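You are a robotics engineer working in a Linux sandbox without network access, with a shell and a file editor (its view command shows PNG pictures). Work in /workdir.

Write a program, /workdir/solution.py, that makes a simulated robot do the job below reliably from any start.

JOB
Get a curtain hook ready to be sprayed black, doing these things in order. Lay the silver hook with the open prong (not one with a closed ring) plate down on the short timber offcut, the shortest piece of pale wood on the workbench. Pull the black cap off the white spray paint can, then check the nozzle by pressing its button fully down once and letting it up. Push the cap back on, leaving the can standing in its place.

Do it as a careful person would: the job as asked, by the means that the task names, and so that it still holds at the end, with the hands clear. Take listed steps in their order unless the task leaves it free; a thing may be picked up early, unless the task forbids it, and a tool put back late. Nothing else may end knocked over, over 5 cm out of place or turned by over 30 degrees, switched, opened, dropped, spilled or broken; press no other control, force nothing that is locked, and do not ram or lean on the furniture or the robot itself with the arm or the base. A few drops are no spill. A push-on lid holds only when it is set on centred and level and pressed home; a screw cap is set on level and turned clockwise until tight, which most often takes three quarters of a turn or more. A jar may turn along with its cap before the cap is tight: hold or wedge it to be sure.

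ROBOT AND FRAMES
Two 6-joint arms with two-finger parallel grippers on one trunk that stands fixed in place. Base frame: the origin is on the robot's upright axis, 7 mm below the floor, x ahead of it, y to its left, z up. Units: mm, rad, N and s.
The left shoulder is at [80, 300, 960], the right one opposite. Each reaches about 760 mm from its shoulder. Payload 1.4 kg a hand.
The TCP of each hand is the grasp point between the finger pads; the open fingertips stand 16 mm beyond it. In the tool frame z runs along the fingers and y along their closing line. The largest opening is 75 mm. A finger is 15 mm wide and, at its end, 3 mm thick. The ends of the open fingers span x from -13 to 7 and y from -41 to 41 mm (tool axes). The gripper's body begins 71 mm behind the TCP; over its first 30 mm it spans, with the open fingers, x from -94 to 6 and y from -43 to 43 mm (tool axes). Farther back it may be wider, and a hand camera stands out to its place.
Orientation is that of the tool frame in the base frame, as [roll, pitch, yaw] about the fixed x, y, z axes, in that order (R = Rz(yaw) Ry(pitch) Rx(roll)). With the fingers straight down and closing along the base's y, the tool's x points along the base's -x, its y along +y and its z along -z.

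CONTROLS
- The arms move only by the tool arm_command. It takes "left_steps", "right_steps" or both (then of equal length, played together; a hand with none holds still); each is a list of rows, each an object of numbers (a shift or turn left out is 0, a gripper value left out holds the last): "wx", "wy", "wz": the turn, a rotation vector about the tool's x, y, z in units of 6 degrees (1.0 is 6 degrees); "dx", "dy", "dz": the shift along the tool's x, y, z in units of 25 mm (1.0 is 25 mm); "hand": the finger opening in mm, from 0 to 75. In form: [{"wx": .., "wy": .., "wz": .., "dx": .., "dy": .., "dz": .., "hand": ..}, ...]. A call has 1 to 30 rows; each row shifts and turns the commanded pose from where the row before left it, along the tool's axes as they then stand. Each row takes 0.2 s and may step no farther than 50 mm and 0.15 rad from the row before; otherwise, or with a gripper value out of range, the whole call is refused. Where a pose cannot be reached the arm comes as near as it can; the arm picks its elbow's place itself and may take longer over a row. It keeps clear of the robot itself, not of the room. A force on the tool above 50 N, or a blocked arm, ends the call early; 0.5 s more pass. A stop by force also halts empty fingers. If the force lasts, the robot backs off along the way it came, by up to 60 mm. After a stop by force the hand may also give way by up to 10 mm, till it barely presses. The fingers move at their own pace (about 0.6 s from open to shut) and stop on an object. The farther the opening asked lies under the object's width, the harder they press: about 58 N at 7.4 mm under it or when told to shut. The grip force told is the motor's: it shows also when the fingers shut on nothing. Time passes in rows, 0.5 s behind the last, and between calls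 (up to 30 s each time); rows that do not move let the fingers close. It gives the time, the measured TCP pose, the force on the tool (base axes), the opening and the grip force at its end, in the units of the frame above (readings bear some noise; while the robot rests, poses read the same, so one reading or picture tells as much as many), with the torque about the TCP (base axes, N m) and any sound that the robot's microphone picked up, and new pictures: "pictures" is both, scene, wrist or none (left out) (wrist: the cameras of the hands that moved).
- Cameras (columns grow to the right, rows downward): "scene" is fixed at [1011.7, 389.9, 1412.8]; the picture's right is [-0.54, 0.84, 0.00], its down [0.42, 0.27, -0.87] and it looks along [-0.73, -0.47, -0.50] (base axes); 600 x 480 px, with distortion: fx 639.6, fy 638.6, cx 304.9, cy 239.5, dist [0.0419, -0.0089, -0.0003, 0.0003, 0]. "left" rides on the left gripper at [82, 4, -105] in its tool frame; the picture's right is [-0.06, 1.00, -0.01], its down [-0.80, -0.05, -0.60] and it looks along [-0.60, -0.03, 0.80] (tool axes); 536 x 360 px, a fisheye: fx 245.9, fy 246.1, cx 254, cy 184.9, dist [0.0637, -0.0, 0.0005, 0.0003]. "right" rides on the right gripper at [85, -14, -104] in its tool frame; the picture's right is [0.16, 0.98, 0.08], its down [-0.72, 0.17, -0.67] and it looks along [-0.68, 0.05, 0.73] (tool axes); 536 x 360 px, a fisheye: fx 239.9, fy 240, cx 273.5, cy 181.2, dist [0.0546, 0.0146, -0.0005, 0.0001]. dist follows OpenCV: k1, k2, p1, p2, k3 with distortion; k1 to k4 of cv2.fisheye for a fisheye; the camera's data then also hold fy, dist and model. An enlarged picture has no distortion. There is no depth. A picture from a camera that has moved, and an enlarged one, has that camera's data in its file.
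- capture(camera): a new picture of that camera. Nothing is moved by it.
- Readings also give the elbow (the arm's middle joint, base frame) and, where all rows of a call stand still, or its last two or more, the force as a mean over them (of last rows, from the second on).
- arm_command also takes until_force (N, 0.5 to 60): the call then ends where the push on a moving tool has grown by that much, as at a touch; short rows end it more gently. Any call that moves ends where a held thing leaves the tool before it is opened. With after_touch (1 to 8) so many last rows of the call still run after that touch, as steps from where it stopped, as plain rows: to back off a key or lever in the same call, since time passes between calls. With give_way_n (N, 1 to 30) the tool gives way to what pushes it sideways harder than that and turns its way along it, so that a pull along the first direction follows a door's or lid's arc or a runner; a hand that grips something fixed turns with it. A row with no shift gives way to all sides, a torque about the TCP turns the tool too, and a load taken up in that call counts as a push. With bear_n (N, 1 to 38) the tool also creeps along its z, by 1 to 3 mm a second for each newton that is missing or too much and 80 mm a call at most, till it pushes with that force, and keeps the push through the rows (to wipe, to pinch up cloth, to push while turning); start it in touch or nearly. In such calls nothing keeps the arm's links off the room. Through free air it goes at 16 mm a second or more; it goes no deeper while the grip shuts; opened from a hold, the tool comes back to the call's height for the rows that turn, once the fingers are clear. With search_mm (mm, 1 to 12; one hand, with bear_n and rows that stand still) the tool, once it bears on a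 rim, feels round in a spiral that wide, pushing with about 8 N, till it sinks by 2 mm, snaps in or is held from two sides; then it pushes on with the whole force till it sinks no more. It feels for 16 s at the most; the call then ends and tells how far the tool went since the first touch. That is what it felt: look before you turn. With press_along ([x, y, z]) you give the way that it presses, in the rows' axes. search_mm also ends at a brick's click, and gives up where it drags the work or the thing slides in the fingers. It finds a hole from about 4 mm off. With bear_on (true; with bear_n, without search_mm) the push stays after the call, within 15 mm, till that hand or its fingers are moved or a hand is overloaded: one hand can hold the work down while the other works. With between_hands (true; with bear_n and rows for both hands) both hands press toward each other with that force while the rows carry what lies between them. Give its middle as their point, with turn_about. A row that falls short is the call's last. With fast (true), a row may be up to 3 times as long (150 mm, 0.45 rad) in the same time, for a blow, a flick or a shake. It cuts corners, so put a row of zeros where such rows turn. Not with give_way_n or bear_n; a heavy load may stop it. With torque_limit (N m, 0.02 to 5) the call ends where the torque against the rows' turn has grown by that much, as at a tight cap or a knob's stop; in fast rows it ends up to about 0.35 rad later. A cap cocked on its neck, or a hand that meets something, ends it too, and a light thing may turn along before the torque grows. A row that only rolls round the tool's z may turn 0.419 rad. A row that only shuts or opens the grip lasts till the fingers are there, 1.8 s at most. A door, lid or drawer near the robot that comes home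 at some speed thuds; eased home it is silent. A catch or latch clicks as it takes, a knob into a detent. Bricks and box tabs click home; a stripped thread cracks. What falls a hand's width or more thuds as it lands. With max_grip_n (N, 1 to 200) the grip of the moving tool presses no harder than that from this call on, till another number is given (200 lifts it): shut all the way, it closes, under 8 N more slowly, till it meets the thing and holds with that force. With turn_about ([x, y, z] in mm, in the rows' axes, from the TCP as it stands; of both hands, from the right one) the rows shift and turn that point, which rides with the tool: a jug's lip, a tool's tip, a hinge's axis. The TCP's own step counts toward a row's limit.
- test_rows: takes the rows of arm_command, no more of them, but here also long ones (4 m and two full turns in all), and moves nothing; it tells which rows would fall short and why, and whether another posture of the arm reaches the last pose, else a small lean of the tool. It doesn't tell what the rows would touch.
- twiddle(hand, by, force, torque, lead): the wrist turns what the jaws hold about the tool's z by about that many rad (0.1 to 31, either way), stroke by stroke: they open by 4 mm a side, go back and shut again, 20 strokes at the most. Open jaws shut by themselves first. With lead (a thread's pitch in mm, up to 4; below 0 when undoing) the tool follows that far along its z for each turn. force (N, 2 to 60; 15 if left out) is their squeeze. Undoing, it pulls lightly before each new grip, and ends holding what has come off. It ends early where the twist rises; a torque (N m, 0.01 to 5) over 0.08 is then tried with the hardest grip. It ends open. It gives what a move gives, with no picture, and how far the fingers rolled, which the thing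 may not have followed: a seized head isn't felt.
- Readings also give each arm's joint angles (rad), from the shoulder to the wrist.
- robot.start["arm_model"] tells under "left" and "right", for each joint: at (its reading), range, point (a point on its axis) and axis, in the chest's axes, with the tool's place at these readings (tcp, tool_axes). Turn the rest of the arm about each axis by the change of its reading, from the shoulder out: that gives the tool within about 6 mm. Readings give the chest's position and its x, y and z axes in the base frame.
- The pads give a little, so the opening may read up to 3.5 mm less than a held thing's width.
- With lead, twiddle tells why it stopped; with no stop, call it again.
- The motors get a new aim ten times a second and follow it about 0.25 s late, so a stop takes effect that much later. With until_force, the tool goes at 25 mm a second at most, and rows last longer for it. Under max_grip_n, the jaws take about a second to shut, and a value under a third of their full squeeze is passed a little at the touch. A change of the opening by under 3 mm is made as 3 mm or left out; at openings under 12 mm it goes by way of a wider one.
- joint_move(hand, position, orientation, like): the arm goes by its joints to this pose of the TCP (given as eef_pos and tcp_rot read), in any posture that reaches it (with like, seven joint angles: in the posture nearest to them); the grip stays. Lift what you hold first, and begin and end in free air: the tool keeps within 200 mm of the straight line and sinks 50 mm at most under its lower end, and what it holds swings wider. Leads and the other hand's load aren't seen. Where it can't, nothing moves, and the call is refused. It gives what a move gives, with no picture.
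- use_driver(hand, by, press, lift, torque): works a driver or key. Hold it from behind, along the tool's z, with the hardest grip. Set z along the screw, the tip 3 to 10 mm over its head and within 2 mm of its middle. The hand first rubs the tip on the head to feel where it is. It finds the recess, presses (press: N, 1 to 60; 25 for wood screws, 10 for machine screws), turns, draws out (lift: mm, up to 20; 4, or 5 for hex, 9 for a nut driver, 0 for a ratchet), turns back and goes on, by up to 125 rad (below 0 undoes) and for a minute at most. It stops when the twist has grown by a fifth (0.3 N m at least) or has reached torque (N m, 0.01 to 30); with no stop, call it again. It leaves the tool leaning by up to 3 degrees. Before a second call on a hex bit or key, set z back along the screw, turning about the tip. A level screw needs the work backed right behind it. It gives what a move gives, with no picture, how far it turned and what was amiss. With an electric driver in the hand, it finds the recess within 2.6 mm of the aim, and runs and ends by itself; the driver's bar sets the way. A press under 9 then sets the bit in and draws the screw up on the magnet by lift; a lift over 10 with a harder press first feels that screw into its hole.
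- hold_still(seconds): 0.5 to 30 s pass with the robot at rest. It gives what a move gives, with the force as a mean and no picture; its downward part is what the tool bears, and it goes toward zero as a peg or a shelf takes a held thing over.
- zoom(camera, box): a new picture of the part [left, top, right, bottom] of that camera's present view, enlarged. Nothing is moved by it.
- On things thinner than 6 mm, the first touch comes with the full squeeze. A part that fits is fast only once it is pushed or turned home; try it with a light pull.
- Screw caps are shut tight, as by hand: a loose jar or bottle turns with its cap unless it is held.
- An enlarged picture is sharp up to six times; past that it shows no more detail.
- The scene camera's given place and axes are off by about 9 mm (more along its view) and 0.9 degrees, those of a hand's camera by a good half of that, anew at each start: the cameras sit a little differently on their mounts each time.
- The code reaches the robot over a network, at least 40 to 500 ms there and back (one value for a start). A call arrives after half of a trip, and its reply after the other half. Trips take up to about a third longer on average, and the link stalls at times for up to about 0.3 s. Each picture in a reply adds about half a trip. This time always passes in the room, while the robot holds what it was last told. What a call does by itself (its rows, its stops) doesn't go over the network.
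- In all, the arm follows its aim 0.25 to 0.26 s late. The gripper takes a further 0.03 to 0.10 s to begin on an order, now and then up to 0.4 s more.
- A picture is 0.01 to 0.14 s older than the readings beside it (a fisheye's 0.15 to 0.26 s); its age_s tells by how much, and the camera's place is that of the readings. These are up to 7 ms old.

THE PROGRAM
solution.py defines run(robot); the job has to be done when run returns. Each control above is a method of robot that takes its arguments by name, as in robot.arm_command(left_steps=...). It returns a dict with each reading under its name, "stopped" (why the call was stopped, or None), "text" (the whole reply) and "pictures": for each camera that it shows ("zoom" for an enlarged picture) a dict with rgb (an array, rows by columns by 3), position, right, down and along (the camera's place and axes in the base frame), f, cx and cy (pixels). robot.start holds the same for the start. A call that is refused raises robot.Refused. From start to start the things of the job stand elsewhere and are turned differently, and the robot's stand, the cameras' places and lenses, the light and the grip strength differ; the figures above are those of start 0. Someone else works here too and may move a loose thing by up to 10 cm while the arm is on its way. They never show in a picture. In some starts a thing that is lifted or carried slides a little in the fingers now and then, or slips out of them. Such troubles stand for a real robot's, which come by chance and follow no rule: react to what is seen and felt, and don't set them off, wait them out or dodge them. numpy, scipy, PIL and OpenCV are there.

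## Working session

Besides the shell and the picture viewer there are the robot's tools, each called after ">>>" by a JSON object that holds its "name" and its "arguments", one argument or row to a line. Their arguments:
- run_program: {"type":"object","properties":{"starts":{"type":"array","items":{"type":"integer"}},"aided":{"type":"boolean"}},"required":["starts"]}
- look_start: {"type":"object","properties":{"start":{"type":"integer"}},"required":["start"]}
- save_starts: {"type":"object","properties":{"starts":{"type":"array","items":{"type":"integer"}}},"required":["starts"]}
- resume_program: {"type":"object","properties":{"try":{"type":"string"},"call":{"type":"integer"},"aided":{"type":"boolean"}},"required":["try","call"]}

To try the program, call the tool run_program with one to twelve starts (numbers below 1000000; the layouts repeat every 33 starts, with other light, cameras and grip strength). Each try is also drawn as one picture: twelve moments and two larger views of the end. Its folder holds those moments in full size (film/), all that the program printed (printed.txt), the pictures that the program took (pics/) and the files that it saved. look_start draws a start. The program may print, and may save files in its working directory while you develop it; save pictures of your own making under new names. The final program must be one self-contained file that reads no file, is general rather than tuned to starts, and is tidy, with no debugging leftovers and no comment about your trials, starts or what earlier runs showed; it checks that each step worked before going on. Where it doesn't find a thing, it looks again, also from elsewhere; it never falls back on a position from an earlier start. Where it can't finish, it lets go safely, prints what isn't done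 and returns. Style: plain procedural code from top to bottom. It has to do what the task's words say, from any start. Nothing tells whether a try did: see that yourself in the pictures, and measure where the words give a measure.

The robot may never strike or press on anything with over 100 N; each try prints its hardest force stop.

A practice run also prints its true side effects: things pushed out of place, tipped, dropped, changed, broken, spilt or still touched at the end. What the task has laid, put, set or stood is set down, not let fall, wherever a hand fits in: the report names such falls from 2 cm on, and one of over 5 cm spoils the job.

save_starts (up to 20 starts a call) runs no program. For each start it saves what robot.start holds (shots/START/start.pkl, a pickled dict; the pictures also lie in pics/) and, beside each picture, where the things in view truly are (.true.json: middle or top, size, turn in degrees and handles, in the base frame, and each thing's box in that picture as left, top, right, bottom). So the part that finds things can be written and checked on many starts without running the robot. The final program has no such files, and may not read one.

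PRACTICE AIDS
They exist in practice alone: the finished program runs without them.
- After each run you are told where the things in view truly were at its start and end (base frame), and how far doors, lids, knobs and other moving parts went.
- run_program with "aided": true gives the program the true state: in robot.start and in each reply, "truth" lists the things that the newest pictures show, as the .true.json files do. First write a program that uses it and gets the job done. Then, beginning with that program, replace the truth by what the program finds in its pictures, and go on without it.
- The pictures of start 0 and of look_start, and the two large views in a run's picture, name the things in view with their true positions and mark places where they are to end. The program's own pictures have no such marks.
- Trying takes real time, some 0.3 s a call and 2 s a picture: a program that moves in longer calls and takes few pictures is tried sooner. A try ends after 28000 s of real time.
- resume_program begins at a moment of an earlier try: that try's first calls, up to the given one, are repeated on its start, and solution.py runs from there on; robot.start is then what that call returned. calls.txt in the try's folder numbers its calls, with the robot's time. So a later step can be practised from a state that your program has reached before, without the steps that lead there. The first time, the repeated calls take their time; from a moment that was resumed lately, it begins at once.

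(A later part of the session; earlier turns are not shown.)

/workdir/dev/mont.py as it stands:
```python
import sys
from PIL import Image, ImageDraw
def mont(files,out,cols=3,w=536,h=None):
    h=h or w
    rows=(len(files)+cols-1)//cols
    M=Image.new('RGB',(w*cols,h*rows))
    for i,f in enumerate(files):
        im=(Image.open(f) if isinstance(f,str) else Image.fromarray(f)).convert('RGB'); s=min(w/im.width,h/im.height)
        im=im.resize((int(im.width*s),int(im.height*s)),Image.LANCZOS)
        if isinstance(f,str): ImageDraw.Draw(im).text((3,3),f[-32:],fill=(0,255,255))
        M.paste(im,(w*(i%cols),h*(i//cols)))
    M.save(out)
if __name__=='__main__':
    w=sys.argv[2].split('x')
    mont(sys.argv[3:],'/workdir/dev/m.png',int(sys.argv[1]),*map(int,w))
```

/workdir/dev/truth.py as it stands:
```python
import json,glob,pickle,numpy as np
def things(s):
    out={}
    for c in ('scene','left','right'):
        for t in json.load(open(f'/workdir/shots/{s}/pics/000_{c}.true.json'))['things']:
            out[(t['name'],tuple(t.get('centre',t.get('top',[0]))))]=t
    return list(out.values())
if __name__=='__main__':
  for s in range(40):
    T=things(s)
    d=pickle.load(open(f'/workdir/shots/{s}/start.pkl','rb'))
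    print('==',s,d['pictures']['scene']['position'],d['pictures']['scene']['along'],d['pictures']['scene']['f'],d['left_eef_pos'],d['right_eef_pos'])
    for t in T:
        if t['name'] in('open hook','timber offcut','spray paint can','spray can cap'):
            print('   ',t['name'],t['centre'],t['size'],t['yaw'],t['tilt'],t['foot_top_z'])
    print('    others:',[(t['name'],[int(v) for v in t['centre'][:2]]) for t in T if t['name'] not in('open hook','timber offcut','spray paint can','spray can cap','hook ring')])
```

```bash
cd /workdir && cat src/60_clear.py src/70_move.py
```

```text
# ---------------------------------------------------------------- keeping clear
# Bodies are sets of balls: rows of x, y, z and radius.

def balls(points, radius):
    points = np.reshape(points, (-1, 3))
    return np.c_[points, np.broadcast_to(radius, len(points))]


def hand_balls(gap):
    parts = [balls(grid(np.linspace(-80, -8, 5), np.linspace(-33, 33, 5), [-81]), 12),
             balls(grid([-44], [0], [-105, -125, -145]), 31)]
    heights, lows, thicks = np.array(FINGER)[::-1].T
    for z in (14, 7, 0, -8, -17, -27, -38, -50, -60):
        low, radius = np.interp(z, heights, lows), np.interp(z, heights, thicks) / 2
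        xs = np.linspace(low + radius, 6 - radius, int(-low / 16) + 2)
        parts.append(balls(grid(xs, [-gap / 2 - radius, gap / 2 + radius], [z]), radius))
    return np.vstack(parts)


def arm_balls(arm, joints, hand):
    """The hand's balls, its camera, the wrist and the forearm in the base frame."""
    pose, jacobian, places = forward(arm, joints)
    camera = apply(arm.mount, [0, 0, -11])
    local = np.r_[hand, balls(camera, 17), balls(np.linspace([0, 0, -110], camera, 5), 7)]
    if arm.held:
        local = np.r_[local, balls(apply(arm.hold, arm.held.points), GRAIN)]
    return np.r_[balls(apply(pose, local[:, :3]), local[:, 3]), balls(places[4] + 10 * jacobian[3:, 4], 36),
                 balls(np.linspace(places[3], places[2], 6), 45)]


def gap_between(a, b):
    return (cdist(a[:, :3], b[:, :3]) - a[:, 3:] - b[:, 3]).min()


def reach(arm, pose, margin=0.12):
    """True joint angles for a pose with the elbow up, or None."""
    swing = -np.arctan2(pose[1, 3] - arm.points[0, 1], pose[0, 3] - arm.points[0, 0])
    return inverse(arm, pose, np.array([swing, 0.6, 1.5, 0.5, 1.57, 0.0]), margin * np.array([1, 1, 3, 1, 1, 1]))


def strain(joints):
    """How awkward a posture is (stretched elbow, sharply bent wrist), in mm of clearance that it is worth."""
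    return 25 * max(0.8 - joints[2], 0) + 15 * max(abs(joints[4] - 1.57) - 0.7, 0) + 30 * max(abs(joints[3]) - 1.25, 0)


def room_around(job, *left_out):
    """What an arm has to keep clear of; the arms and things that are named are left out."""
    held = [arm.held for arm in job.arms]
    things = [thing for thing in (job.offcut, job.hook, job.can, job.cap)
              if thing.pose is not None and not any(thing is other for other in held + list(left_out))]
    arms = [arm_balls(arm, true_joints(arm), hand_balls(arm.gap)) for arm in job.arms
            if not any(arm is other for other in left_out)]
    points = np.vstack([job.clutter] + [apply(thing.pose, thing.points) for thing in things])
    return Record(tree=cKDTree(points), arms=arms, bench=job.bench)


def clearance(room, body):
    bulky = body[body[:, 3] > GRAIN]
    gaps = room.tree.query(body[:, :3], distance_upper_bound=100)[0] - body[:, 3] - GRAIN
    return min([gaps.min(), (bulky[:, 2] - bulky[:, 3]).min() - room.bench] + [gap_between(body, a) for a in room.arms])


def rank_choices(room, arm, gap, choices):
    """The choices whose poses can all be reached, best first by their clearance, posture and own cost."""
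    hand, ranked = hand_balls(gap), []
    for choice in choices:
        postures = []
        for pose in choice.poses:
            postures.append(reach(arm, pose))
            if postures[-1] is None:
                break
        else:
            choice.bodies = [arm_balls(arm, joints, hand) for joints in postures]
            choice.clear = min(clearance(room, body) for body in choice.bodies)
            choice.cost += max(strain(joints) for joints in postures) + crowding(choice.clear)
            if choice.clear > 0:
                ranked.append(choice)
    if not ranked:
        raise Trouble(f"the {arm.name} hand has no clear way to reach")
    return sorted(ranked, key=lambda choice: choice.cost)


def crowding(clear):
    return np.maximum(32 - clear, 0) ** 2 / 25


# ---------------------------------------------------------------- moving

class Trouble(Exception):
    """A step did not work out."""


def rows_through(arm, orders):
    poses = [forward(arm, order)[0] for order in [arm.order] + orders]
    steps = [np.linalg.inv(a) @ b for a, b in zip(poses, poses[1:])]
    return [dict(zip(("dx", "dy", "dz", "wx", "wy", "wz"),
                     np.r_[step[:3, 3] / 25, np.degrees(rotvec(step[:3, :3])) / 6].tolist())) for step in steps]


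def send(job, plans, gap=None, **options):
    """Play each (arm, joint orders) plan, one row for each order."""
    steps = {arm.name + "_steps": rows_through(arm, orders) for arm, orders in plans}
    if gap is not None:
        for rows in steps.values():
            rows[0]["hand"] = float(gap)
    reply = job.robot.arm_command(**steps, **options)
    for arm in job.arms:
        take_readings(arm, reply)
    stopped = reply["stopped"] or ("out of reach" if "out of reach" in reply["text"] else None)
    for arm, orders in plans:
        arm.order = orders[-1]
        if stopped:
            arm.order, arm.push = arm.joints + arm.sag, np.zeros(6)
    if stopped: print("STOP", reply["text"][:400])  #DBG
    job.reply = reply  #DBG
    if stopped:
        raise Trouble(f"an arm stopped: {stopped}")
    return reply.get("heard") or ""


def easing(length, pace):
    """Shares of a way, one for each row: a soft start and a softer end."""
    time = np.linspace(0, 1, int(1.8 * length / pace) + 5)[1:]
    return 1 - (1 - time) ** 3 * (1 + 3 * time)


def follow(job, arm, path):
    """Go through true joint angles. The orders lead each joint by its sag, play and friction."""
    order, orders, ways, last = arm.order - arm.push, [], np.zeros(6), true_joints(arm)
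    for joints in path:
        moving = (abs(joints - last) > LEAST_TURN) | ((joints - last) * ways > 0)
        ways, last = np.where(moving, np.sign(joints - last), ways), np.where(moving, joints, last)
        order = np.where(moving, joints - arm.offset + arm.sag + ways * (JOINT_PLAY + JOINT_FRICTION), order)
        orders.append(np.clip(order + arm.push, arm.limits[:, 0] + 0.01, arm.limits[:, 1] - 0.01))
    for first in range(0, len(orders), 30):
        send(job, [(arm, orders[first:first + 30])])
    return ways


def move(job, arm, pose, pace=20, within=None):
    """Go straight to a pose at up to pace mm a row; if told, close in on it till it is within so many mm."""
    for _ in range(5):
        start, path = tool_pose(arm), [true_joints(arm)]
        change = difference(pose, start)
        for share in easing(max(np.linalg.norm(change[:3]), 330 * np.linalg.norm(change[3:])), pace):
            path.append(inverse(arm, nudged(start, share * change), path[-1], -0.03))
            if path[-1] is None:
                raise Trouble(f"a pose is out of the {arm.name} arm's reach")
        ways = follow(job, arm, path[1:])
        miss = difference(pose, tool_pose(arm))
        trace(job, arm, "move", miss)  #DBG
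        if not within:
            break
        arm.sag += 0.3 * abs(ways) * np.clip(arm.order - arm.joints - arm.sag - ways * JOINT_FRICTION, -0.03, 0.03)
        if np.linalg.norm(miss * [1, 1, 0.5, 40, 40, 40]) < within:
            break


def raised(arm, joints, height):
    """The posture with the shoulder swung up till the whole hand is above the height."""
    joints, hand = joints.copy(), hand_balls(arm.gap)
    while arm_balls(arm, joints, hand)[:-6, 2].min() < height and joints[1] > -0.9:
        joints[1] -= 0.04
    return joints


def travel(job, arm, pose, lowest=0):
    """Swing by the joints to a pose in free air, over whatever stands in the way."""
    start, goal = true_joints(arm), reach(arm, pose, 0.02)
    if goal is None:
        raise Trouble(f"a pose is out of the {arm.name} arm's reach")
    room, hand, routes = room_around(job, arm), hand_balls(arm.gap), []
    for height in range(lowest, 330, 65):
        stops = [start, raised(arm, start, job.bench + height), raised(arm, goal, job.bench + height), goal]
        legs = [(a, b, abs(b - a) @ [550, 550, 400, 300, 300, 300]) for a, b in zip(stops, stops[1:]) if (a != b).any()]
        clear = np.array([clearance(room, arm_balls(arm, joints, hand))
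                          for a, b, length in legs for joints in np.linspace(a, b, int(length / 30) + 2)])
        routes.append((crowding(clear - 10).sum() + height / 30, clear.min(), legs))
    _, clear, legs = min(routes, key=lambda route: route[0])
    print("   travel clear %.0f legs %d" % (clear, len(legs)))  #DBG
    follow(job, arm, [a + share * (b - a) for a, b, length in legs for share in easing(length, 38)])
    trace(job, arm, "travel", difference(pose, tool_pose(arm)))  #DBG


def grip(job, arm, gap, force=200):
    send(job, [(arm, [arm.order] * 4)], gap, max_grip_n=force)
    trace(job, arm, "grip")  #DBG


def bear(job, loads, rows=3):
    """Ramp each (arm, force) load up or down by leading the soft joints, with the pose left as it is."""
    plans = []
    for arm, force in loads:
        push = forward(arm, true_joints(arm))[1][:3].T @ force / JOINT_STIFFNESS
        rows = max(rows, int(abs(push - arm.push).sum() / 0.07) + 1)
        plans.append((arm, arm.order + push - arm.push))
        arm.push = push
    return send(job, [(arm, list(np.linspace(arm.order, end, rows + 1)[1:]) + [end] * 2) for arm, end in plans])


def look(job, arm):
    return make_view(job.robot.capture(camera=arm.name)["pictures"][arm.name], arm)


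def look_at(job, arm, point, radius):
    """An enlarged picture of a ball in space, or of the whole view if the ball is not in it."""
    point = apply(np.linalg.inv(tool_pose(arm) @ arm.mount), point)
    middle, size = lens(arm.lens, point), np.array(arm.lens.clear.shape[::-1])
    half = max(arm.lens.focal[0] * np.arctan2(radius, np.linalg.norm(point)), 30)
    if (middle < 10).any() or (middle > size - 10).any():
        return look(job, arm)
    half = np.minimum(half, np.minimum(middle, size - middle))
    box = np.r_[middle - half, middle + half].round().astype(int).tolist()
    return make_view(job.robot.zoom(camera=arm.name, box=box)["pictures"]["zoom"], arm)
```

```bash
cd /workdir && cat src/80_survey.py src/90_job.py; cat dev/dbg.py dev/lib.py
```

```text
# ---------------------------------------------------------------- surveying the bench

def heading_of(pose):
    return np.degrees(np.arctan2(-pose[0, 1], pose[1, 1]))


def lookout(arm, number):
    x, y, heading, dip = LOOKOUTS[number]
    return frame([x, arm.side * y, TRAVEL_HEIGHT], aim(arm.side * heading, dip))


def survey(job):
    """Raise both hands, take pictures from the lookouts and calibrate by them."""
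    views, close_ups = [], []
    for arm in job.arms:
        (x, y), heading = tool_pose(arm)[:2, 3], heading_of(tool_pose(arm))
        move(job, arm, frame([x, y, 950], aim(heading, 86)))
        views.append(look(job, arm))
        move(job, arm, frame([x, y, TRAVEL_HEIGHT - 20], aim(heading, 60 if x > 450 else 72)))
    for arm in job.arms:
        for number in range(len(LOOKOUTS)):
            move(job, arm, lookout(arm, number), 40)
            views.append(look(job, arm))
            if number % 2 == 0:
                close_ups.append(look_at(job, arm, apply(tool_pose(arm), [0, 0, -5]), 70))
        if not calibrate_mount(arm, [view for view in close_ups + views if view.arm is arm]):
            raise Trouble(f"the {arm.name} camera does not show its fingers")
    job.bench = calibrate_arms(job.arms, views, BENCH_GUESS)
    return views


def see(job, arm, thing, spread, least=0.5):
    """Look closely at a thing and correct its pose, which is known within the spread (mm and degrees)."""
    if arm.held is thing:
        thing.pose = tool_pose(arm) @ arm.hold
    view = look_at(job, arm, apply(thing.pose, thing.middle), thing.radius)
    pose, marks = fit_pose([view], thing.outline, thing.pose, spread)
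    snap(job, thing.name, [view], thing.outline, pose, marks)  #DBG
    if share_found(marks) < least:
        raise Trouble(f"the {thing.name} is not where it should be")
    thing.pose = pose
    if arm.held is thing:
        arm.hold = np.linalg.inv(tool_pose(arm)) @ pose
    return pose


def best_fit(views, outline, guesses, spread, least):
    fits = [fit_pose(views, outline, guess, spread) for guess in guesses]
    print("   best_fit", outline.__name__, [round(share_found(marks), 2) for _, marks in fits])  #DBG
    fits = [(share_found(marks), pose) for pose, marks in fits if share_found(marks) > least]
    return max(fits, key=lambda fit: fit[0])[1] if fits else None


def find_hook(job, views):
    """Look closely at each grey plate, and return the pose of the one that carries the open prong."""
    plates = find_rectangles(views, job.bench, PLATE, [-1, 0, 1], 8)
    plates += [plate for plate in find_rectangles(views, job.bench + OFFCUT[2], PLATE, [-1.3, -0.3, 0.7], 4)
               if overhang(job, plate) < 45]
    for plate in plates:
        view = look_at(job, job.left, apply(plate, job.hook.middle), job.hook.radius + 10)
        plate = best_fit([view], plate_outline, [plate], [4, 4, 2, 0.3, 0.3, 4], 0.5)
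        for turn in (0, np.pi) if plate is not None else ():
            pose, marks = fit_pose([view], hook_outline, plate @ flat_pose(0, 0, 0, turn), [1, 1, 2, 0.5, 0.5, 1])
            prong = marks[:, -2 * len(prong_line()):]
            snap(job, "prong%d" % (100 * share_found(prong)), [view], hook_outline, pose, marks)  #DBG
            if min(share_found(marks), share_found(prong)) > 0.62:
                return pose
    return None


def overhang(job, hook):
    """How far the hook's plate juts out over the offcut's edges; below zero if it lies within them."""
    corners = apply(np.linalg.inv(job.offcut.pose) @ hook, grid([-0.5, 0.5], [-0.5, 0.5], [0]).reshape(-1, 3) * PLATE)
    return (abs(corners) - OFFCUT / 2)[:, :2].max()


def note_clutter(job, views):
    """Map the other things on the bench as columns of points."""
    points = map_clutter(views, job.bench)
    for thing in (job.offcut, job.hook, job.can, job.cap):
        if thing.pose is not None:
            points = points[cKDTree(apply(thing.pose, thing.points)).query(points)[0] > 35]
    tall = points[points[:, 2] > job.bench + 215]
    tops = np.unique(np.round(np.r_[points + 5 * UP, tall - [25, 0, 0]] / 10), axis=0) * 10
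    columns = (tops[:, None] - np.outer(range(0, 310, 10), UP)).reshape(-1, 3)
    job.clutter = np.unique(columns[columns[:, 2] > job.bench], axis=0)


def find_things(job, views):
    job.offcut.pose = best_fit(views, offcut_outline, find_rectangles(views, job.bench, OFFCUT, [1, 1, 1], 2),
                               [5, 5, 1, 0.3, 0.3, 3], 0.5)
    job.can.pose = best_fit(views, job.can.outline, find_round_things(views, job.bench, job.can.outline, 3),
                            [5, 5, 1, 0.3, 0.3, 0], 0.55)
    if job.offcut.pose is None or job.can.pose is None:
        raise Trouble("the offcut or the can is not to be seen")
    job.hook.pose = find_hook(job, views)
    note_clutter(job, views)
    if job.hook.pose is None:
        raise Trouble("the open hook is not to be seen")


# ---------------------------------------------------------------- handling

def levelled(pose):
    return flat_pose(*pose[:3, 3], yaw_of(pose))


def option(goal, way, cost=0.0, **more):
    """A goal pose, reached in a straight line from goal + way."""
    return Record(goal=goal, way=way, cost=cost, poses=[goal, shifted(goal, way / 2), shifted(goal, way)], **more)


def close_in(job, arm, thing, choice, turn=0.0, least=0.5):
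    """Bring the tool to the choice's goal, which goes with the thing, looking anew after each step."""
    travel(job, arm, shifted(choice.goal, choice.way))
    local = np.linalg.inv(levelled(thing.pose)) @ choice.goal
    for doubt, share in ((7, 1), (2.5, 0.6), (2, 0.25), (2, 0)):
        thing.pose = levelled(thing.pose)
        pose = see(job, arm, thing, [doubt, doubt, doubt / 2, 0.5, 0.5, turn], least)
        goal = frame(apply(pose, local[:3, 3]), (levelled(pose) @ local)[:3, :3])
        move(job, arm, shifted(goal, share * choice.way), 12, 1.5)
    see(job, arm, thing, [2, 2, 1, 0.3, 0.3, turn], least)


def take(job, arm, thing, width):
    grip(job, arm, 0)
    if abs(arm.gap - width) > 4.5:
        raise Trouble(f"the fingers missed the {thing.name}")
    arm.held, arm.hold = thing, np.linalg.inv(tool_pose(arm)) @ thing.pose


def let_go(job, arm, gap, way):
    grip(job, arm, gap)
    arm.held = None
    move(job, arm, shifted(tool_pose(arm), way), 12)


def set_down(job, arm, goal):
    """Lower the held thing till it rests on something."""
    move(job, arm, shifted(goal, 10 * UP), 12, 2.5)
    for depth in (3, 8, 13, 18):
        move(job, arm, shifted(goal, -depth * UP), 8)
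        if tool_pose(arm)[2, 3] > goal[2, 3] - depth + 4.5:
            move(job, arm, shifted(tool_pose(arm), -UP), 8)
            arm.held.pose = tool_pose(arm) @ arm.hold
            return
    raise Trouble(f"the {arm.held.name} does not come to rest")


# ---------------------------------------------------------------- the hook

def hook_grasps():
    """Grasps of the prong in the hook's own axes: by its flat sides, or across its bend."""
    grasps = []
    for dip in (80, 70, 60, 50, 42):
        for heading in (0, 90, 180, 270):
            axes, across = aim(heading, dip), heading % 180 > 0
            place = [PRONG_BEND, 0, 24] if across else np.array([PRONG_BEND, 0, 41]) + 6 * axes[:, 2] + 4 * axes[:, 0]
            grasps.append(Record(local=frame(place, axes), cost=4 * across + abs(dip - 68) / 6,
                                 width=2 * PRONG_RADIUS + across * 2 * PRONG_BEND, opening=60 if across else 36))
    return grasps


def hook_places(job, hold):
    """Ways to set the hook on the offcut: well inside its edges, and toward the end away from the can."""
    places = []
    for along in (-35, 0, 35):
        for yaw in np.radians(range(0, 360, 20)):
            local = flat_pose(along, 0, OFFCUT[2], yaw)
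            hook = levelled(job.offcut.pose) @ local
            near = max(230 - np.linalg.norm(hook[:2, 3] - job.can.pose[:2, 3]), 0)
            cost = 0.5 * max(overhang(job, hook) + 20, 0) + abs(along) / 20 + near / 8
            places.append(option(hook @ np.linalg.inv(hold), 45 * UP, cost, local=local))
    return places


def pick_hook(job):
    arm, hook, plans = job.left, job.hook, []
    rooms = room_around(job, arm, hook), room_around(job, arm, hook, job.offcut)
    for grasp in hook_grasps():
        goal = levelled(hook.pose) @ grasp.local
        try:
            pick = rank_choices(rooms[0], arm, grasp.opening, [option(goal, 30 * (UP - goal[:3, 2]), grasp.cost)])[0]
            place = rank_choices(rooms[1], arm, grasp.opening, hook_places(job, np.linalg.inv(grasp.local)))[0]
            plans.append((pick.cost + place.cost, pick, grasp))
        except Trouble:
            continue
    if not plans:
        raise Trouble("the hook cannot be reached")
    _, pick, grasp = min(plans, key=lambda plan: plan[0])
    tell("pick", pick)  #DBG
    grip(job, arm, grasp.opening)
    close_in(job, arm, hook, pick, 2)
    take(job, arm, hook, grasp.width)
    move(job, arm, shifted(tool_pose(arm), pick.way), 12)
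    see(job, arm, hook, [2, 2, 2, 3, 3, 3])


def place_hook(job):
    arm, hook = job.left, job.hook
    opening = min(arm.gap + 28, 75)
    place = rank_choices(room_around(job, arm, job.offcut), arm, opening, hook_places(job, arm.hold))[0]
    tell("place", place)  #DBG
    travel(job, arm, shifted(place.goal, place.way))
    see(job, arm, job.offcut, [6, 6, 3, 0.5, 0.5, 2], 0.45)
    see(job, arm, hook, [2, 2, 2, 3, 3, 3])
    set_down(job, arm, levelled(job.offcut.pose) @ place.local @ np.linalg.inv(arm.hold))
    let_go(job, arm, opening, 30 * (UP - tool_pose(arm)[:3, 2]))
    see(job, arm, hook, [4, 4, 2, 1, 1, 4])


def hook_is_laid(job):
    height = job.hook.pose[2, 3] - job.offcut.pose[2, 3] - OFFCUT[2]
    return not job.left.held and abs(height) < 8 and tilt_of(job.hook.pose) < 6 and overhang(job, job.hook.pose) < 0


# ---------------------------------------------------------------- the can

def beside(base, heading, dip, height, short=0.0):
    """A grasp of an upright round thing, with the TCP so many mm short of its axis."""
    return frame(base[:3, 3] + UP * height - short * spokes(np.radians(heading)), aim(heading, dip))


def plan_pull(job):
    """A hold on the can for the left hand and one on its cap for the right, clear of each other."""
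    can, room = job.can.pose, room_around(job, job.left, job.right, job.can, job.cap)
    holds = [option(beside(can, heading, dip, height, 3), 40 * UP - 62 * spokes(np.radians(heading)))
             for heading in range(-100, 11, 10) for dip in (5, 12) for height in (95, 105, 115, 125)]
    pulls = [option(beside(can, heading, dip, CAP_SEAT + 27), -55 * aim(heading, dip)[:, 2], abs(dip - 65) / 8)
             for heading in range(-30, 91, 10) for dip in (30, 40, 50, 60, 70)]
    for pull in pulls:
        pull.poses.append(shifted(pull.goal, 50 * UP))
    holds, pulls = rank_choices(room, job.left, 75, holds), rank_choices(room, job.right, 75, pulls)
    pairs = [(hold.cost + pull.cost + crowding(gap_between(hold.bodies[0], pull.bodies[0])), hold, pull)
             for hold in holds for pull in pulls]
    return min(pairs, key=lambda pair: pair[0])[1:]


def pull_cap(job):
    left, right, can, cap = job.left, job.right, job.can, job.cap
    hold, pull = plan_pull(job)
    tell("hold", hold); tell("pull %.0f" % gap_between(hold.bodies[0], pull.bodies[0]), pull)  #DBG
    cap.pose = shifted(can.pose, CAP_SEAT * UP)
    grip(job, left, 75)
    close_in(job, left, can, hold)
    take(job, left, can, 2 * CAN_RADIUS)
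    close_in(job, right, cap, pull, least=0.4)
    take(job, right, cap, 2 * CAP_RADIUS)
    apart = tool_pose(right)[2, 3] - tool_pose(left)[2, 3]
    for force in range(3, 32, 2):
        bear(job, [(left, -(force + 3) * UP), (right, force * (UP + 0.1 * unit(pull.way * [1, 1, 0])))])
        trace(job, left, "pull %d" % force); trace(job, right, "pull")  #DBG
        if tool_pose(right)[2, 3] - tool_pose(left)[2, 3] > apart + 15:
            break
    print("popped at", force)  #DBG
    right.push, can.outline = np.zeros(6), bare_can_outline
    bear(job, [(left, 0 * UP)])
    over = shifted(cap.pose @ np.linalg.inv(right.hold), 50 * UP)
    move(job, right, over, 12)
    see(job, right, cap, [2, 2, 2, 3, 3, 0], 0.4)
    let_go(job, left, 75, hold.way)


def press_button(job):
    left, right, can = job.left, job.right, job.can
    travel(job, right, frame([can.pose[0, 3] - 40, can.pose[1, 3] - 170, job.bench + 250], aim(heading_of(tool_pose(right)), 40)))
    top = apply(can.pose, BUTTON_TOP * UP)
    choices = [option(frame(top + 4 * UP - aim(heading, dip) @ FINGERTIP, aim(heading, dip)),
                      15 * UP - 35 * spokes(np.radians(heading)), abs(dip - 45) / 5)
               for heading in range(-80, -9, 5) for dip in (4, 8, 15, 25, 35, 45)]
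    for choice in choices:
        choice.cost += abs(heading_of(choice.goal) - np.degrees(np.arctan2(*(top - left.points[0])[1::-1]))) / 5
    press = rank_choices(room_around(job, left, can), left, 0, choices)[0]
    tell("press", press)  #DBG
    grip(job, left, 0)
    close_in(job, left, can, press, least=0.4)
    for force in range(2, 34, 3):
        bear(job, [(left, -force * UP)])
        pose = see(job, left, can, [2, 2, 2, 0.5, 0.5, 0], 0.3)
        trace(job, left, "press %d" % force); print("   tip", apply(np.linalg.inv(pose) @ tool_pose(left), FINGERTIP), job.robot.truth.get("spray button", {}).get("now"))  #DBG
    bear(job, [(left, 0 * UP)])
    move(job, left, shifted(tool_pose(left), 2.5 * press.way), 12)


def refit_cap(job):
    right, can, cap = job.right, job.can, job.cap
    choices = [option(levelled(can.pose) @ flat_pose(0, 0, CAP_SEAT, yaw) @ np.linalg.inv(right.hold), 48 * UP)
               for yaw in np.radians(range(0, 360, 10))]
    for choice in choices:
        choice.cost += abs(heading_of(choice.goal) - np.degrees(np.arctan2(*(can.pose[:3, 3] - right.points[0])[1::-1]))) / 10
    fit = rank_choices(room_around(job, right, can), right, 75, choices)[0]
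    tell("refit", fit)  #DBG
    travel(job, right, shifted(fit.goal, fit.way))
    for doubt, height in ((7, 45), (3, 28), (2, 14), (2, 6), (2, 0)):
        see(job, right, cap, [2, 2, 2, 2, 2, 0], 0.3)
        can.pose = levelled(can.pose)
        see(job, right, can, [doubt, doubt, doubt / 2, 0.4, 0.4, 0], 0.2)
        print("   rel", cap.pose[:3, 3] - apply(can.pose, CAP_SEAT * UP), [(t["centre"], t["tilt"]) for t in map(job.robot.truth.get, ("spray paint can", "spray can cap")) if t])  #DBG
        move(job, right, flat_pose(*apply(can.pose, (CAP_SEAT + height) * UP), yaw_of(cap.pose)) @ np.linalg.inv(right.hold), 10, 1.2 if height else None)
    for force in range(3, 38, 3):
        heard = bear(job, [(right, -force * UP)])
        see(job, right, cap, [2, 2, 2, 2, 2, 0], 0.3)
        trace(job, right, "push %d" % force); print("   ", [(t["centre"], t["tilt"]) for t in map(job.robot.truth.get, ("spray paint can", "spray can cap")) if t])  #DBG
        if heard:
            print("heard", heard, force)
            break
    bear(job, [(right, 0 * UP)])
    let_go(job, right, 75, -55 * tool_pose(right)[:3, 2])


def run(robot):
    left, right = make_arm(robot.start, "left"), make_arm(robot.start, "right")
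    job = Record(robot=robot, left=left, right=right, arms=[left, right], **make_things())
    find_things(job, survey(job))
    travel(job, right, lookout(right, 0))
    pick_hook(job)
    place_hook(job)
    print("hook laid", hook_is_laid(job))
    pull_cap(job)
    press_button(job)
    refit_cap(job)


import pickle, time, traceback
class Tap:
    def __init__(s, r): s.r=r; s.start=r.start; s.Refused=r.Refused; s.log=[('start',{},r.start)]; s.truth={}; s.note(r.start)
    def note(s,r):
        for t in r.get('truth',[]) or []:
            s.truth[t['name'] if t['name'] in('open hook','timber offcut','spray paint can','spray can cap','glue bottle') or 'moves' in t else (t['name'],tuple(np.round(np.array(t['centre'])/20)))]=t
    def __getattr__(s,n):
        def f(**k):
            r=getattr(s.r,n)(**k); s.log.append((n,k,r)); s.note(r); return r
        return f
SNAPS=[]
def trace(job,arm,what,miss=np.zeros(6)):
    r=job.reply;P=tool_pose(arm)
    print('#%d %.1f'%(len(job.robot.log)-1,r['t']),arm.name[0],what,P[:3,3],'miss',miss[:3],np.degrees(miss[3:]),'F',arm.force,'gap',arm.gap,r[arm.name+'_grip_force'],*[(k,v) for k,v in r.items() if 'sound' in k or 'heard' in k])
def snap(job,label,views,outline,pose,marks):
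    print('   fit',len(SNAPS),label,pose[:3,3],'up',np.degrees(pose[:2,2]),'yaw %.1f share %.2f'%(np.degrees(yaw_of(pose)),share_found(marks)))
    v=views[0];im=(255*(v.rgb/255.)**.7).astype('u1');px=project(v,outline(pose,v)[:,:3])
    for (u,w),m in zip(px,marks[0]):
        if abs(u)<5000 and abs(w)<5000: cv2.circle(im,(int(round(u)),int(round(w))),1,(0,128,255) if np.isnan(m) else (0,255,0) if m else (255,0,0),-1)
    cv2.imwrite('fit%03d_%s.jpg'%(len(SNAPS),label),im[...,::-1])
    SNAPS.append((label,[slim(v) for v in views],pose))
def slim(v):
    d=dict(vars(v));d.pop('log');d['clear']=d['clear'].astype('u1')
    if v.arm: d['arm']=Record(**{k:x for k,x in vars(v.arm).items() if k not in('lens','held')})
    return d
def true_pose(job,name):
    t=job.robot.truth[name]; return flat_pose(*t['centre'][:2],t['foot_top_z'][0],np.radians(t['yaw']))
_run=run
def run(robot):
    np.set_printoptions(precision=1,suppress=True,linewidth=250)
    import sys;out=sys.stdout;sys.stdout=open('trace.txt','w')
    tap=Tap(robot);t0=time.process_time()
    try: _run(tap)
    except Exception: print(traceback.format_exc())
    finally:
        for n,k,r in tap.log[1:]:
            for p in r.get('pictures',{}).values(): p['rgb']=None
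        pickle.dump((tap.log,SNAPS),open('log.pkl','wb'));print('cpu %.0f calls %d'%(time.process_time()-t0,len(tap.log)));sys.stdout.close();sys.stdout=out
        print(''.join(l for l in open('trace.txt') if l[0] not in '# ')[-700:])
def tell(what,c):
    print('   plan',what,c.goal[:3,3],'heading %.0f dip %.0f clear %.0f cost %.0f'%(heading_of(c.goal),np.degrees(np.arcsin(-c.goal[2,2])),c.clear,c.cost))
import glob,sys,pickle,json,os
sys.path.insert(0,'/workdir/dev')
from mont import mont
for _f in sorted(glob.glob('/workdir/src/*.py')): exec(compile(open(_f).read(),_f,'exec'))
np.set_printoptions(precision=2,suppress=True,linewidth=200)
def survey(path):
    L=pickle.load(open(path+'/log.pkl','rb'));s=L[0]
    A={h:make_arm(s,h) for h in('left','right')};V=[];Z=[];T={}
    for r in L:
        for t in r.get('truth',[]): T[(t['name'],tuple(np.round(np.array(t['centre'])/10)))]=t
    for r in L[1:]:
        if 'left_eef_pos' in r:
            for a in A.values(): take_readings(a,r)
        for k,p in r['pictures'].items():
            if k in A: V.append(make_view(p,A[k]))
            elif k=='zoom': v=make_view(p,A.get(r['cam']));v.what=r.get('what');Z.append(v)
            else: S=make_view(p)
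    return A,V,Z,S,list(T.values())
def dots(im,px,c=(0,255,0),r=0,s=1):
    for u,v in px.reshape(-1,2):
        if abs(u)<5000 and abs(v)<5000: cv2.circle(im,(int(round((u+.5)*s-.5)),int(round((v+.5)*s-.5))),r,c,-1)
    return im
def tpose(T,name):
    t=[t for t in T if t['name']==name][0]; return flat_pose(*t['centre'][:2],t['foot_top_z'][0],np.radians(t['yaw']))
def show(v,o,marks=None,s=1,crop=True,gamma=.7):
    im=cv2.resize((255*(v.rgb/255.)**gamma).astype('u1'),None,fx=s,fy=s,interpolation=cv2.INTER_CUBIC);px=project(v,o[:,:3])
    m=np.ones(len(px)) if marks is None else marks.ravel()
    dots(im,px[m==1],(0,255,0),1,s);dots(im,px[m==0],(255,0,0),1,s);dots(im,px[np.isnan(m)],(0,128,255),1,s)
    if crop:
        c=(px.min(0)+px.max(0))/2*s;h=(np.ptp(px,axis=0).max()/2+20)*s
        im2=im[int(max(0,c[1]-h)):int(max(1,c[1]+h)),int(max(0,c[0]-h)):int(max(1,c[0]+h))]
        if im2.size and min(im2.shape[:2])>5: im=im2
    return im
from truth import things
def truth_cloud(T,skip=()):
    P=[]
    for t in T:
        if t['name'] in skip or 'size' not in t: continue
        sx,sy,sz=t['size'];z0,z1=t['foot_top_z']
        if t.get('tilt',0)>45: sy=sz if abs(z1-z0-sy)<abs(z1-z0-sx) else sy
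        if t['name']=='glue bottle':
            P.append(apply(flat_pose(*t['centre'][:2],0,0),grid([-8,8],[-8,8],np.linspace(z1-45,z1,5)).reshape(-1,3)));z1-=50
        g=grid(np.linspace(-sx/2,sx/2,int(sx/8)+2),np.linspace(-sy/2,sy/2,int(sy/8)+2),np.linspace(z0,z1,int((z1-z0)/10)+2)).reshape(-1,3)
        P.append(apply(flat_pose(*t['centre'][:2],0,np.radians(t['yaw'])),g))
    return np.vstack(P)
def start_of(s): return pickle.load(open(f'/workdir/shots/{s}/start.pkl','rb'))
def load(p):
    log,S=pickle.load(open(glob.glob(f'/workdir/runs/{p}*')[0]+'/log.pkl','rb'))[:2]
    def fat(d):
        v=Record(**d);v.log=np.log(cv2.GaussianBlur(v.rgb.astype(np.float32),(0,0),.7)+12);v.clear=v.clear.astype('f4');return v
    return log,[(l,[fat(d) for d in vs],P) for l,vs,P in S]
def joint_log(log,h):
    a=make_arm(log[0][2],h);P=forward(a,a.order)[0];q=a.order;out=[]
    for i,(n,k,r) in enumerate(log):
        if h+'_steps' not in k: continue
        Q=[]
        for w in k[h+'_steps']:
            P=P@frame(25*np.array([w.get(c,0) for c in('dx','dy','dz')]),rot(np.radians(6)*np.array([w.get(c,0) for c in('wx','wy','wz')])));q=inverse(a,P,q,-.2);Q.append(q)
        take_readings(a,r);out.append((i,np.array(Q),a.joints,forward(a,a.joints)[1].T@np.r_[a.force,1000*np.array(r[h+'_moment'])]/1000))
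    return out
```

```bash
cd /workdir && ls runs | tail -8; ls runs/010_start31 runs/010_start31/film; grep -n "" runs/010_start31/trace.txt | sed -n '60,200p' | cut -c1-220
```

```text
007_start7
007_start8
008_start31
009_start12
009_start31
009_start4
010_start12
010_start31
runs/010_start31:
calls.txt
film
film.png
fit000_prong75.jpg
fit001_hook.jpg
fit002_hook.jpg
fit003_hook.jpg
fit004_hook.jpg
fit005_hook.jpg
fit006_hook.jpg
fit007_offcut.jpg
fit008_hook.jpg
fit009_hook.jpg
fit010_can.jpg
fit011_can.jpg
fit012_can.jpg
fit013_can.jpg
fit014_can.jpg
fit015_cap.jpg
fit016_cap.jpg
fit017_cap.jpg
fit018_cap.jpg
fit019_cap.jpg
fit020_cap.jpg
fit021_can.jpg
fit022_can.jpg
fit023_can.jpg
fit024_can.jpg
fit025_can.jpg
fit026_can.jpg
fit027_can.jpg
fit028_can.jpg
fit029_can.jpg
fit030_can.jpg
log.pkl
pics
printed.txt
solution.py
trace.txt

runs/010_start31/film:
00_0s.png
01_17s.png
02_29s.png
03_60s.png
04_83s.png
05_95s.png
06_114s.png
07_132s.png
08_166s.png
09_196s.png
10_227s.png
11_268s.png
60:   plan hold [ 525.6 -126.6  919.7] heading -60 dip 5 clear 20 cost 6
61:   plan pull 15 [ 527.1 -129.2  991.2] heading 30 dip 60 clear 201 cost 4
62:#63 125.3 l grip [500.   95.7 935.1] miss [0. 0. 0.] [0. 0. 0.] F [-0.8 -0.2 -2. ] gap 74.8 0.0
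63:   travel clear 30 legs 3
64:#67 146.5 l travel [491.5 -73.  959.4] miss [3.  0.1 0.3] [ 0.4 -0.   0.3] F [-3.   1.8  1. ] gap 74.8 0.0
65:   fit 10 can [ 532.1 -133.3  811.1] up [0.3 0.3] yaw -0.0 share 0.62
66:#69 148.5 l move [499.2 -75.7 967. ] miss [ 0.9 -0.7 -0.9] [0.3 0.3 0.1] F [-4.9  2.2  0.3] gap 74.8 0.0
67:   fit 11 can [ 531.1 -132.4  810.3] up [0.2 0.3] yaw -0.0 share 0.64
68:#71 151.0 l move [510.1 -97.1 949.2] miss [1.4 0.1 0.1] [-0.1  0.1 -0.1] F [-3.5  2.9  1. ] gap 74.8 0.1
69:   fit 12 can [ 530.  -133.   809.7] up [ 0.3 -0.3] yaw 0.0 share 0.62
70:#73 153.5 l move [ 520.2 -116.6  935.3] miss [ 1.1 -1.  -0.6] [ 0.3  0.1 -0. ] F [-3.4  3.9 -1.2] gap 74.8 0.1
71:   fit 13 can [ 529.8 -132.9  809.9] up [ 0.3 -0.4] yaw 0.0 share 0.69
72:#75 155.7 l move [ 529.3 -130.9  927.9] miss [-0.4 -0.2 -3. ] [0.4 0.4 0. ] F [-3.3  2.   0.8] gap 74.8 0.1
73:#76 157.1 l move [ 529.1 -131.1  926.3] miss [-0.2  0.1 -1.4] [ 0.2  0.2 -0.1] F [-2.6  3.2  0.4] gap 74.8 0.1
74:   fit 14 can [ 529.2 -132.1  810.5] up [ 0.5 -0.6] yaw 0.0 share 0.75
75:#78 159.1 l grip [ 529.2 -131.3  925.8] miss [0. 0. 0.] [0. 0. 0.] F [-3.6  3.3  0.8] gap 65.6 55.5
76:   travel clear 12 legs 3
77:#81 174.5 r travel [ 503.7 -141.8 1039.1] miss [-0.4 -1.2 -0.3] [-0.3  0.2  0.1] F [-5.  -1.4 -3.2] gap 75.0 0.0
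78:   fit 15 cap [ 527.3 -130.3  968.7] up [-0.4 -0. ] yaw 0.0 share 0.62
79:#83 176.5 r move [ 503.2 -143.5 1042.2] miss [ 0.1 -0.5  1.1] [-0.1 -0.1  0.1] F [-6.3 -1.1 -3.8] gap 75.0 0.2
80:   fit 16 cap [ 527.5 -130.8  968.6] up [-0.3  0. ] yaw 0.0 share 0.59
81:#85 178.8 r move [ 513.3 -140.3 1026.3] miss [-0.3  1.3 -2.1] [ 0.1  0.  -0.2] F [ 0.9 -0.5  2.9] gap 75.0 0.0
82:#86 180.2 r move [ 513.4 -139.5 1022.8] miss [-0.4  0.5  1.4] [ 0.3 -0.1 -0.2] F [6.8 2.8 3.6] gap 75.0 0.1
83:   fit 17 cap [ 527.9 -129.5  969.6] up [-0.2 -0. ] yaw 0.0 share 0.59
84:#88 182.4 r move [ 520.1 -133.2 1008.2] miss [1.8 0.2 0.3] [ 0.2 -0.3 -0.4] F [-1.  -1.6  1.1] gap 75.0 0.1
85:#89 183.8 r move [ 522.  -132.9 1005.5] miss [-0.1 -0.1  3. ] [ 0.  -0.2 -0.1] F [0.4 0.3 1.2] gap 75.0 0.0
86:#90 185.3 r move [ 522.2 -133.1 1007.5] miss [-0.4  0.2  1. ] [-0.1 -0.  -0. ] F [-1.9  0.4 -3.1] gap 75.0 0.0
87:   fit 18 cap [ 527.6 -130.4  967.8] up [-0.1  0. ] yaw 0.0 share 0.55
88:#92 187.4 r move [ 527.6 -129.6  997.1] miss [ 0.  -0.8 -2.3] [-0.3  0.2  0. ] F [-0.2 -1.   1.4] gap 75.0 0.1
89:   fit 19 cap [ 527.5 -129.5  969.9] up [-0.2 -0.1] yaw 0.0 share 0.60
90:#94 189.3 r grip [ 527.8 -129.9  996.8] miss [0. 0. 0.] [0. 0. 0.] F [-0.9 -1.1  1.4] gap 66.0 55.8
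91:#95 191.2 l pull 3 [ 528.6 -131.6  923.6] miss [0. 0. 0.] [0. 0. 0.] F [-2.4  2.4  7.1] gap 65.6 56.3
92:#95 191.2 r pull [ 528.1 -129.8  996.2] miss [0. 0. 0.] [0. 0. 0.] F [-4.4 -1.8 -3.5] gap 66.0 55.8
93:#96 192.8 l pull 5 [ 528.  -131.7  921.9] miss [0. 0. 0.] [0. 0. 0.] F [-0.8  1.5  8.6] gap 65.6 55.4
94:#96 192.8 r pull [ 528.2 -129.5  996.7] miss [0. 0. 0.] [0. 0. 0.] F [ 2.1 -0.  -1.2] gap 66.0 56.1
95:#97 194.5 l pull 7 [ 527.4 -131.6  920.2] miss [0. 0. 0.] [0. 0. 0.] F [-1.6  2.4  9.5] gap 65.6 56.1
96:#97 194.5 r pull [ 528.1 -129.8  997. ] miss [0. 0. 0.] [0. 0. 0.] F [ 0.9 -1.3 -4.3] gap 66.0 56.5
97:#98 196.2 l pull 9 [ 528.  -131.2  919.2] miss [0. 0. 0.] [0. 0. 0.] F [-1.   1.1 11.9] gap 65.6 56.2 ('heard', 'pop')
98:#98 196.2 r pull [ 538.  -126.3 1019.5] miss [0. 0. 0.] [0. 0. 0.] F [-0.5 -0.6 -3.7] gap 66.0 55.6 ('heard', 'pop')
99:popped at 9
100:#100 200.9 r move [ 528.1 -129.8 1047.2] miss [-0.3 -0.1 -0.4] [-0.1  0.3 -0. ] F [-7.7 -2.6 -4.7] gap 66.0 55.8
101:   fit 20 cap [ 530.1 -128.8 1019.1] up [-1.9 -1.6] yaw -0.0 share 0.68
102:#102 202.8 l grip [ 529.  -131.8  924.8] miss [0. 0. 0.] [0. 0. 0.] F [-1.2  1.5  0.8] gap 75.0 0.0
103:#103 206.5 l move [499.  -78.8 961.7] miss [-1.   0.6  3.1] [-0.1 -0.6 -0.2] F [ 4.9 -3.6 -2.5] gap 75.0 0.0
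104:   travel clear 5 legs 3
105:#106 226.6 r travel [ 488.4 -303.  1055.8] miss [0.8 0.9 1.4] [-0.   0.2  0.5] F [-0.2  0.   1. ] gap 66.0 55.7
106:   plan press [ 524.3 -127.3 1023.5] heading -45 dip 35 clear 102 cost 4
107:#107 228.8 l grip [498.5 -78.2 962.2] miss [0. 0. 0.] [0. 0. 0.] F [ 3.7 -2.9 -1.7] gap 0.0 40.0
108:   travel clear 13 legs 3
109:#110 248.6 l travel [ 497.7 -102.8 1044.1] miss [ 1.8  0.2 -5.6] [ 0.4  0.3 -0.1] F [-2.7  1.7  0.5] gap 0.0 39.6
110:   fit 21 can [ 531.4 -132.9  809.7] up [-0.   0.9] yaw 0.0 share 0.62
111:#112 250.5 l move [ 500.5 -100.1 1040.1] miss [ 1.2 -0.  -2.4] [ 0.3 -0.  -0.1] F [-0.9 -0.4  0.4] gap 0.0 39.5
112:#113 252.0 l move [ 500.7 -100.3 1039.1] miss [ 0.9  0.1 -1.4] [ 0.2 -0.  -0. ] F [-4.5  3.3 -0.5] gap 0.0 40.1
113:   fit 22 can [ 531.2 -132.6  809.6] up [0.2 0.8] yaw 0.0 share 0.48
114:#115 254.1 l move [ 512.4 -110.  1031.8] miss [-0.   0.1 -0.2] [0.2 0.1 0. ] F [-5.2  5.1 -2.7] gap 0.0 39.1
115:   fit 23 can [ 531.3 -132.7  809.7] up [0.1 0.9] yaw -0.0 share 0.65
116:#117 256.0 l move [ 519.5 -117.9 1026.7] miss [ 1.1 -0.5 -0.3] [0.2 0.3 0. ] F [-5.6  5.8 -3.2] gap 0.0 39.5
117:   fit 24 can [ 531.1 -133.7  809.6] up [0.1 0.8] yaw -0.0 share 0.53
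118:#119 258.0 l move [ 526.2 -124.5 1023.8] miss [ 0.2 -1.2 -1.2] [0.1 0.3 0.1] F [-6.5  6.9 -3.1] gap 0.0 39.4
119:   fit 25 can [ 531.1 -134.   809.7] up [-0.  1.] yaw -0.0 share 0.59
120:   fit 26 can [ 530.7 -133.7  809.5] up [-0.1  1.2] yaw -0.0 share 0.67
121:#122 259.9 l press 2 [ 526.3 -124.6 1021. ] miss [0. 0. 0.] [0. 0. 0.] F [-5.6  5.1 -1.1] gap 0.0 39.1
122:   tip [  2.8  -1.9 197.3] -0.0
123:   fit 27 can [ 530.1 -134.4  810. ] up [-0.2  1.2] yaw -0.0 share 0.69
124:#124 261.8 l press 5 [ 527.5 -126.9 1021.1] miss [0. 0. 0.] [0. 0. 0.] F [ 1.5 -0.9  5.7] gap 0.0 39.2
125:   tip [  4.8  -3.6 197.1] -0.0
126:   fit 28 can [ 528.9 -133.7  807.7] up [-0.1  1.4] yaw 0.0 share 0.67
127:#126 263.7 l press 8 [ 524.6 -124.6 1018.4] miss [0. 0. 0.] [0. 0. 0.] F [-2.2  2.3  6.5] gap 0.0 39.6
128:   tip [  2.8  -2.1 196.4] -0.0
129:   fit 29 can [ 526.8 -132.   806.3] up [0.  1.3] yaw 0.0 share 0.69
130:#128 265.6 l press 11 [ 525.3 -125.4 1016.3] miss [0. 0. 0.] [0. 0. 0.] F [-1.7  1.2  9.6] gap 0.0 39.7
131:   tip [  5.   -4.3 195.7] 0.1
132:   fit 30 can [ 526.7 -131.9  806.2] up [0.  1.3] yaw 0.0 share 0.00
133:Traceback (most recent call last):
134:  File "solution.py", line 1254, in run
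135:    try: _run(tap)
136:         ~~~~^^^^^
137:  File "solution.py", line 1218, in run
138:    press_button(job)
139:    ~~~~~~~~~~~~^^^^^
140:  File "solution.py", line 1177, in press_button
141:    pose = see(job, left, can, [2, 2, 2, 0.5, 0.5, 0], 0.3)
142:  File "solution.py", line 938, in see
143:    raise Trouble(f"the {thing.name} is not where it should be")
144:<run_path>.Trouble: the can is not where it should be
145:
```

```bash
cd /workdir && ls runs/010_start12 | head -50; tail -40 runs/010_start12/trace.txt | cut -c1-220
```

```text
calls.txt
film
film.png
fit000_prong47.jpg
fit001_prong75.jpg
fit002_hook.jpg
fit003_hook.jpg
fit004_hook.jpg
fit005_hook.jpg
fit006_hook.jpg
fit007_hook.jpg
fit008_offcut.jpg
fit009_hook.jpg
fit010_hook.jpg
fit011_can.jpg
fit012_can.jpg
fit013_can.jpg
fit014_can.jpg
fit015_can.jpg
fit016_cap.jpg
log.pkl
pics
printed.txt
solution.py
trace.txt
hook laid True
   plan hold [ 550.3 -257.3  909.9] heading -30 dip 5 clear 16 cost 11
   plan pull 12 [ 552.9 -258.8  981.4] heading -10 dip 60 clear 77 cost 1
#59 120.5 l grip [528.5 -45.8 927.2] miss [0. 0. 0.] [0. 0. 0.] F [-2.1  3.3 -2.3] gap 74.9 0.0
   travel clear 30 legs 3
#62 136.6 l travel [ 495.1 -227.   950. ] miss [ 1.5  0.7 -0.1] [0.  0.  0.1] F [-2.1  3.5  0.9] gap 74.9 0.2
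   fit 11 can [ 552.9 -264.   804.7] up [0.7 0.8] yaw -0.0 share 0.56
#64 138.3 l move [ 498.1 -228.9  957.1] miss [-0.2 -1.   2.6] [-0.3 -0.1  0.2] F [-3.2  3.8  0.5] gap 74.9 0.0
#65 139.7 l move [ 497.5 -229.6  957.7] miss [ 0.4 -0.3  2. ] [-0.3 -0.1  0.1] F [-0.4  1.6  0.2] gap 74.9 0.1
   fit 12 can [ 550.3 -263.   803.8] up [0.6 0.8] yaw -0.0 share 0.63
#67 142.0 l move [ 517.2 -241.4  947. ] miss [-0.5  0.1 -4.1] [ 0.4  0.3 -0.3] F [-4.8  5.9  1.2] gap 74.9 0.1
#68 143.4 l move [ 517.3 -241.9  944.5] miss [-0.5  0.6 -1.6] [0.2 0.1 0.1] F [-1.   1.2  0.3] gap 74.9 0.0
   fit 13 can [ 551.9 -262.7  804.2] up [0.8 0.4] yaw -0.0 share 0.50
#70 145.7 l move [ 537.2 -252.5  933. ] miss [ 0.4 -0.2 -3.7] [ 0.6  0.3 -0.1] F [-4.6  7.7  1.4] gap 74.9 0.0
#71 147.1 l move [ 538.1 -253.4  932.4] miss [-0.6  0.7 -3.1] [ 0.5  0.3 -0.1] F [-5.7  7.   0.7] gap 74.9 0.0
#72 148.4 l move [ 537.3 -252.4  927.8] miss [ 0.2 -0.3  1.4] [-0.2 -0.3 -0.1] F [ 2.  -4.3 -0.4] gap 74.9 0.1
   fit 14 can [ 552.7 -262.1  806. ] up [0.5 0.2] yaw -0.0 share 0.60
#74 150.5 l move [ 550.6 -260.2  924.4] miss [ 0.5 -0.1 -3.3] [ 0.4  0.2 -0.3] F [-1.3  2.1  0. ] gap 74.9 0.1
#75 152.0 l move [ 551.7 -261.   922.6] miss [-0.6  0.8 -1.5] [ 0.4 -0.   0.1] F [ 0.9 -1.3 -1. ] gap 74.9 0.0
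   fit 15 can [ 552.3 -262.   804. ] up [0.7 0.4] yaw -0.0 share 0.60
#77 153.7 l grip [ 551.9 -260.9  922. ] miss [0. 0. 0.] [0. 0. 0.] F [-2.3  2.6  1.4] gap 65.0 49.9
   travel clear 9 legs 3
#80 169.0 r travel [ 527.9 -253.  1032.4] miss [-2.1 -1.  -3.4] [-0.1  0.8  0. ] F [-5.6 -1.4 -1.1] gap 74.9 0.1
   fit 16 cap [ 553.3 -259.2  957.2] up [-0.1  0. ] yaw 0.0 share 0.36
Traceback (most recent call last):
  File "solution.py", line 1254, in run
    try: _run(tap)
         ~~~~^^^^^
  File "solution.py", line 1217, in run
    pull_cap(job)
    ~~~~~~~~^^^^^
  File "solution.py", line 1145, in pull_cap
    close_in(job, right, cap, pull, least=0.4)
    ~~~~~~~~^^^^^^^^^^^^^^^^^^^^^^^^^^^^^^^^^^
  File "solution.py", line 1017, in close_in
    pose = see(job, arm, thing, [doubt, doubt, doubt / 2, 0.5, 0.5, turn], least)
  File "solution.py", line 938, in see
    raise Trouble(f"the {thing.name} is not where it should be")
<run_path>.Trouble: the cap is not where it should be
```

```bash
cd /workdir && python3 dev/mont.py 3 520 runs/010_start12/fit016_cap.jpg runs/010_start31/fit015_cap.jpg runs/010_start31/fit020_cap.jpg runs/010_start31/fit021_can.jpg runs/010_start31/fit026_can.jpg runs/010_start31/fit029_can.jpg && echo ok
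```

```text
ok
```

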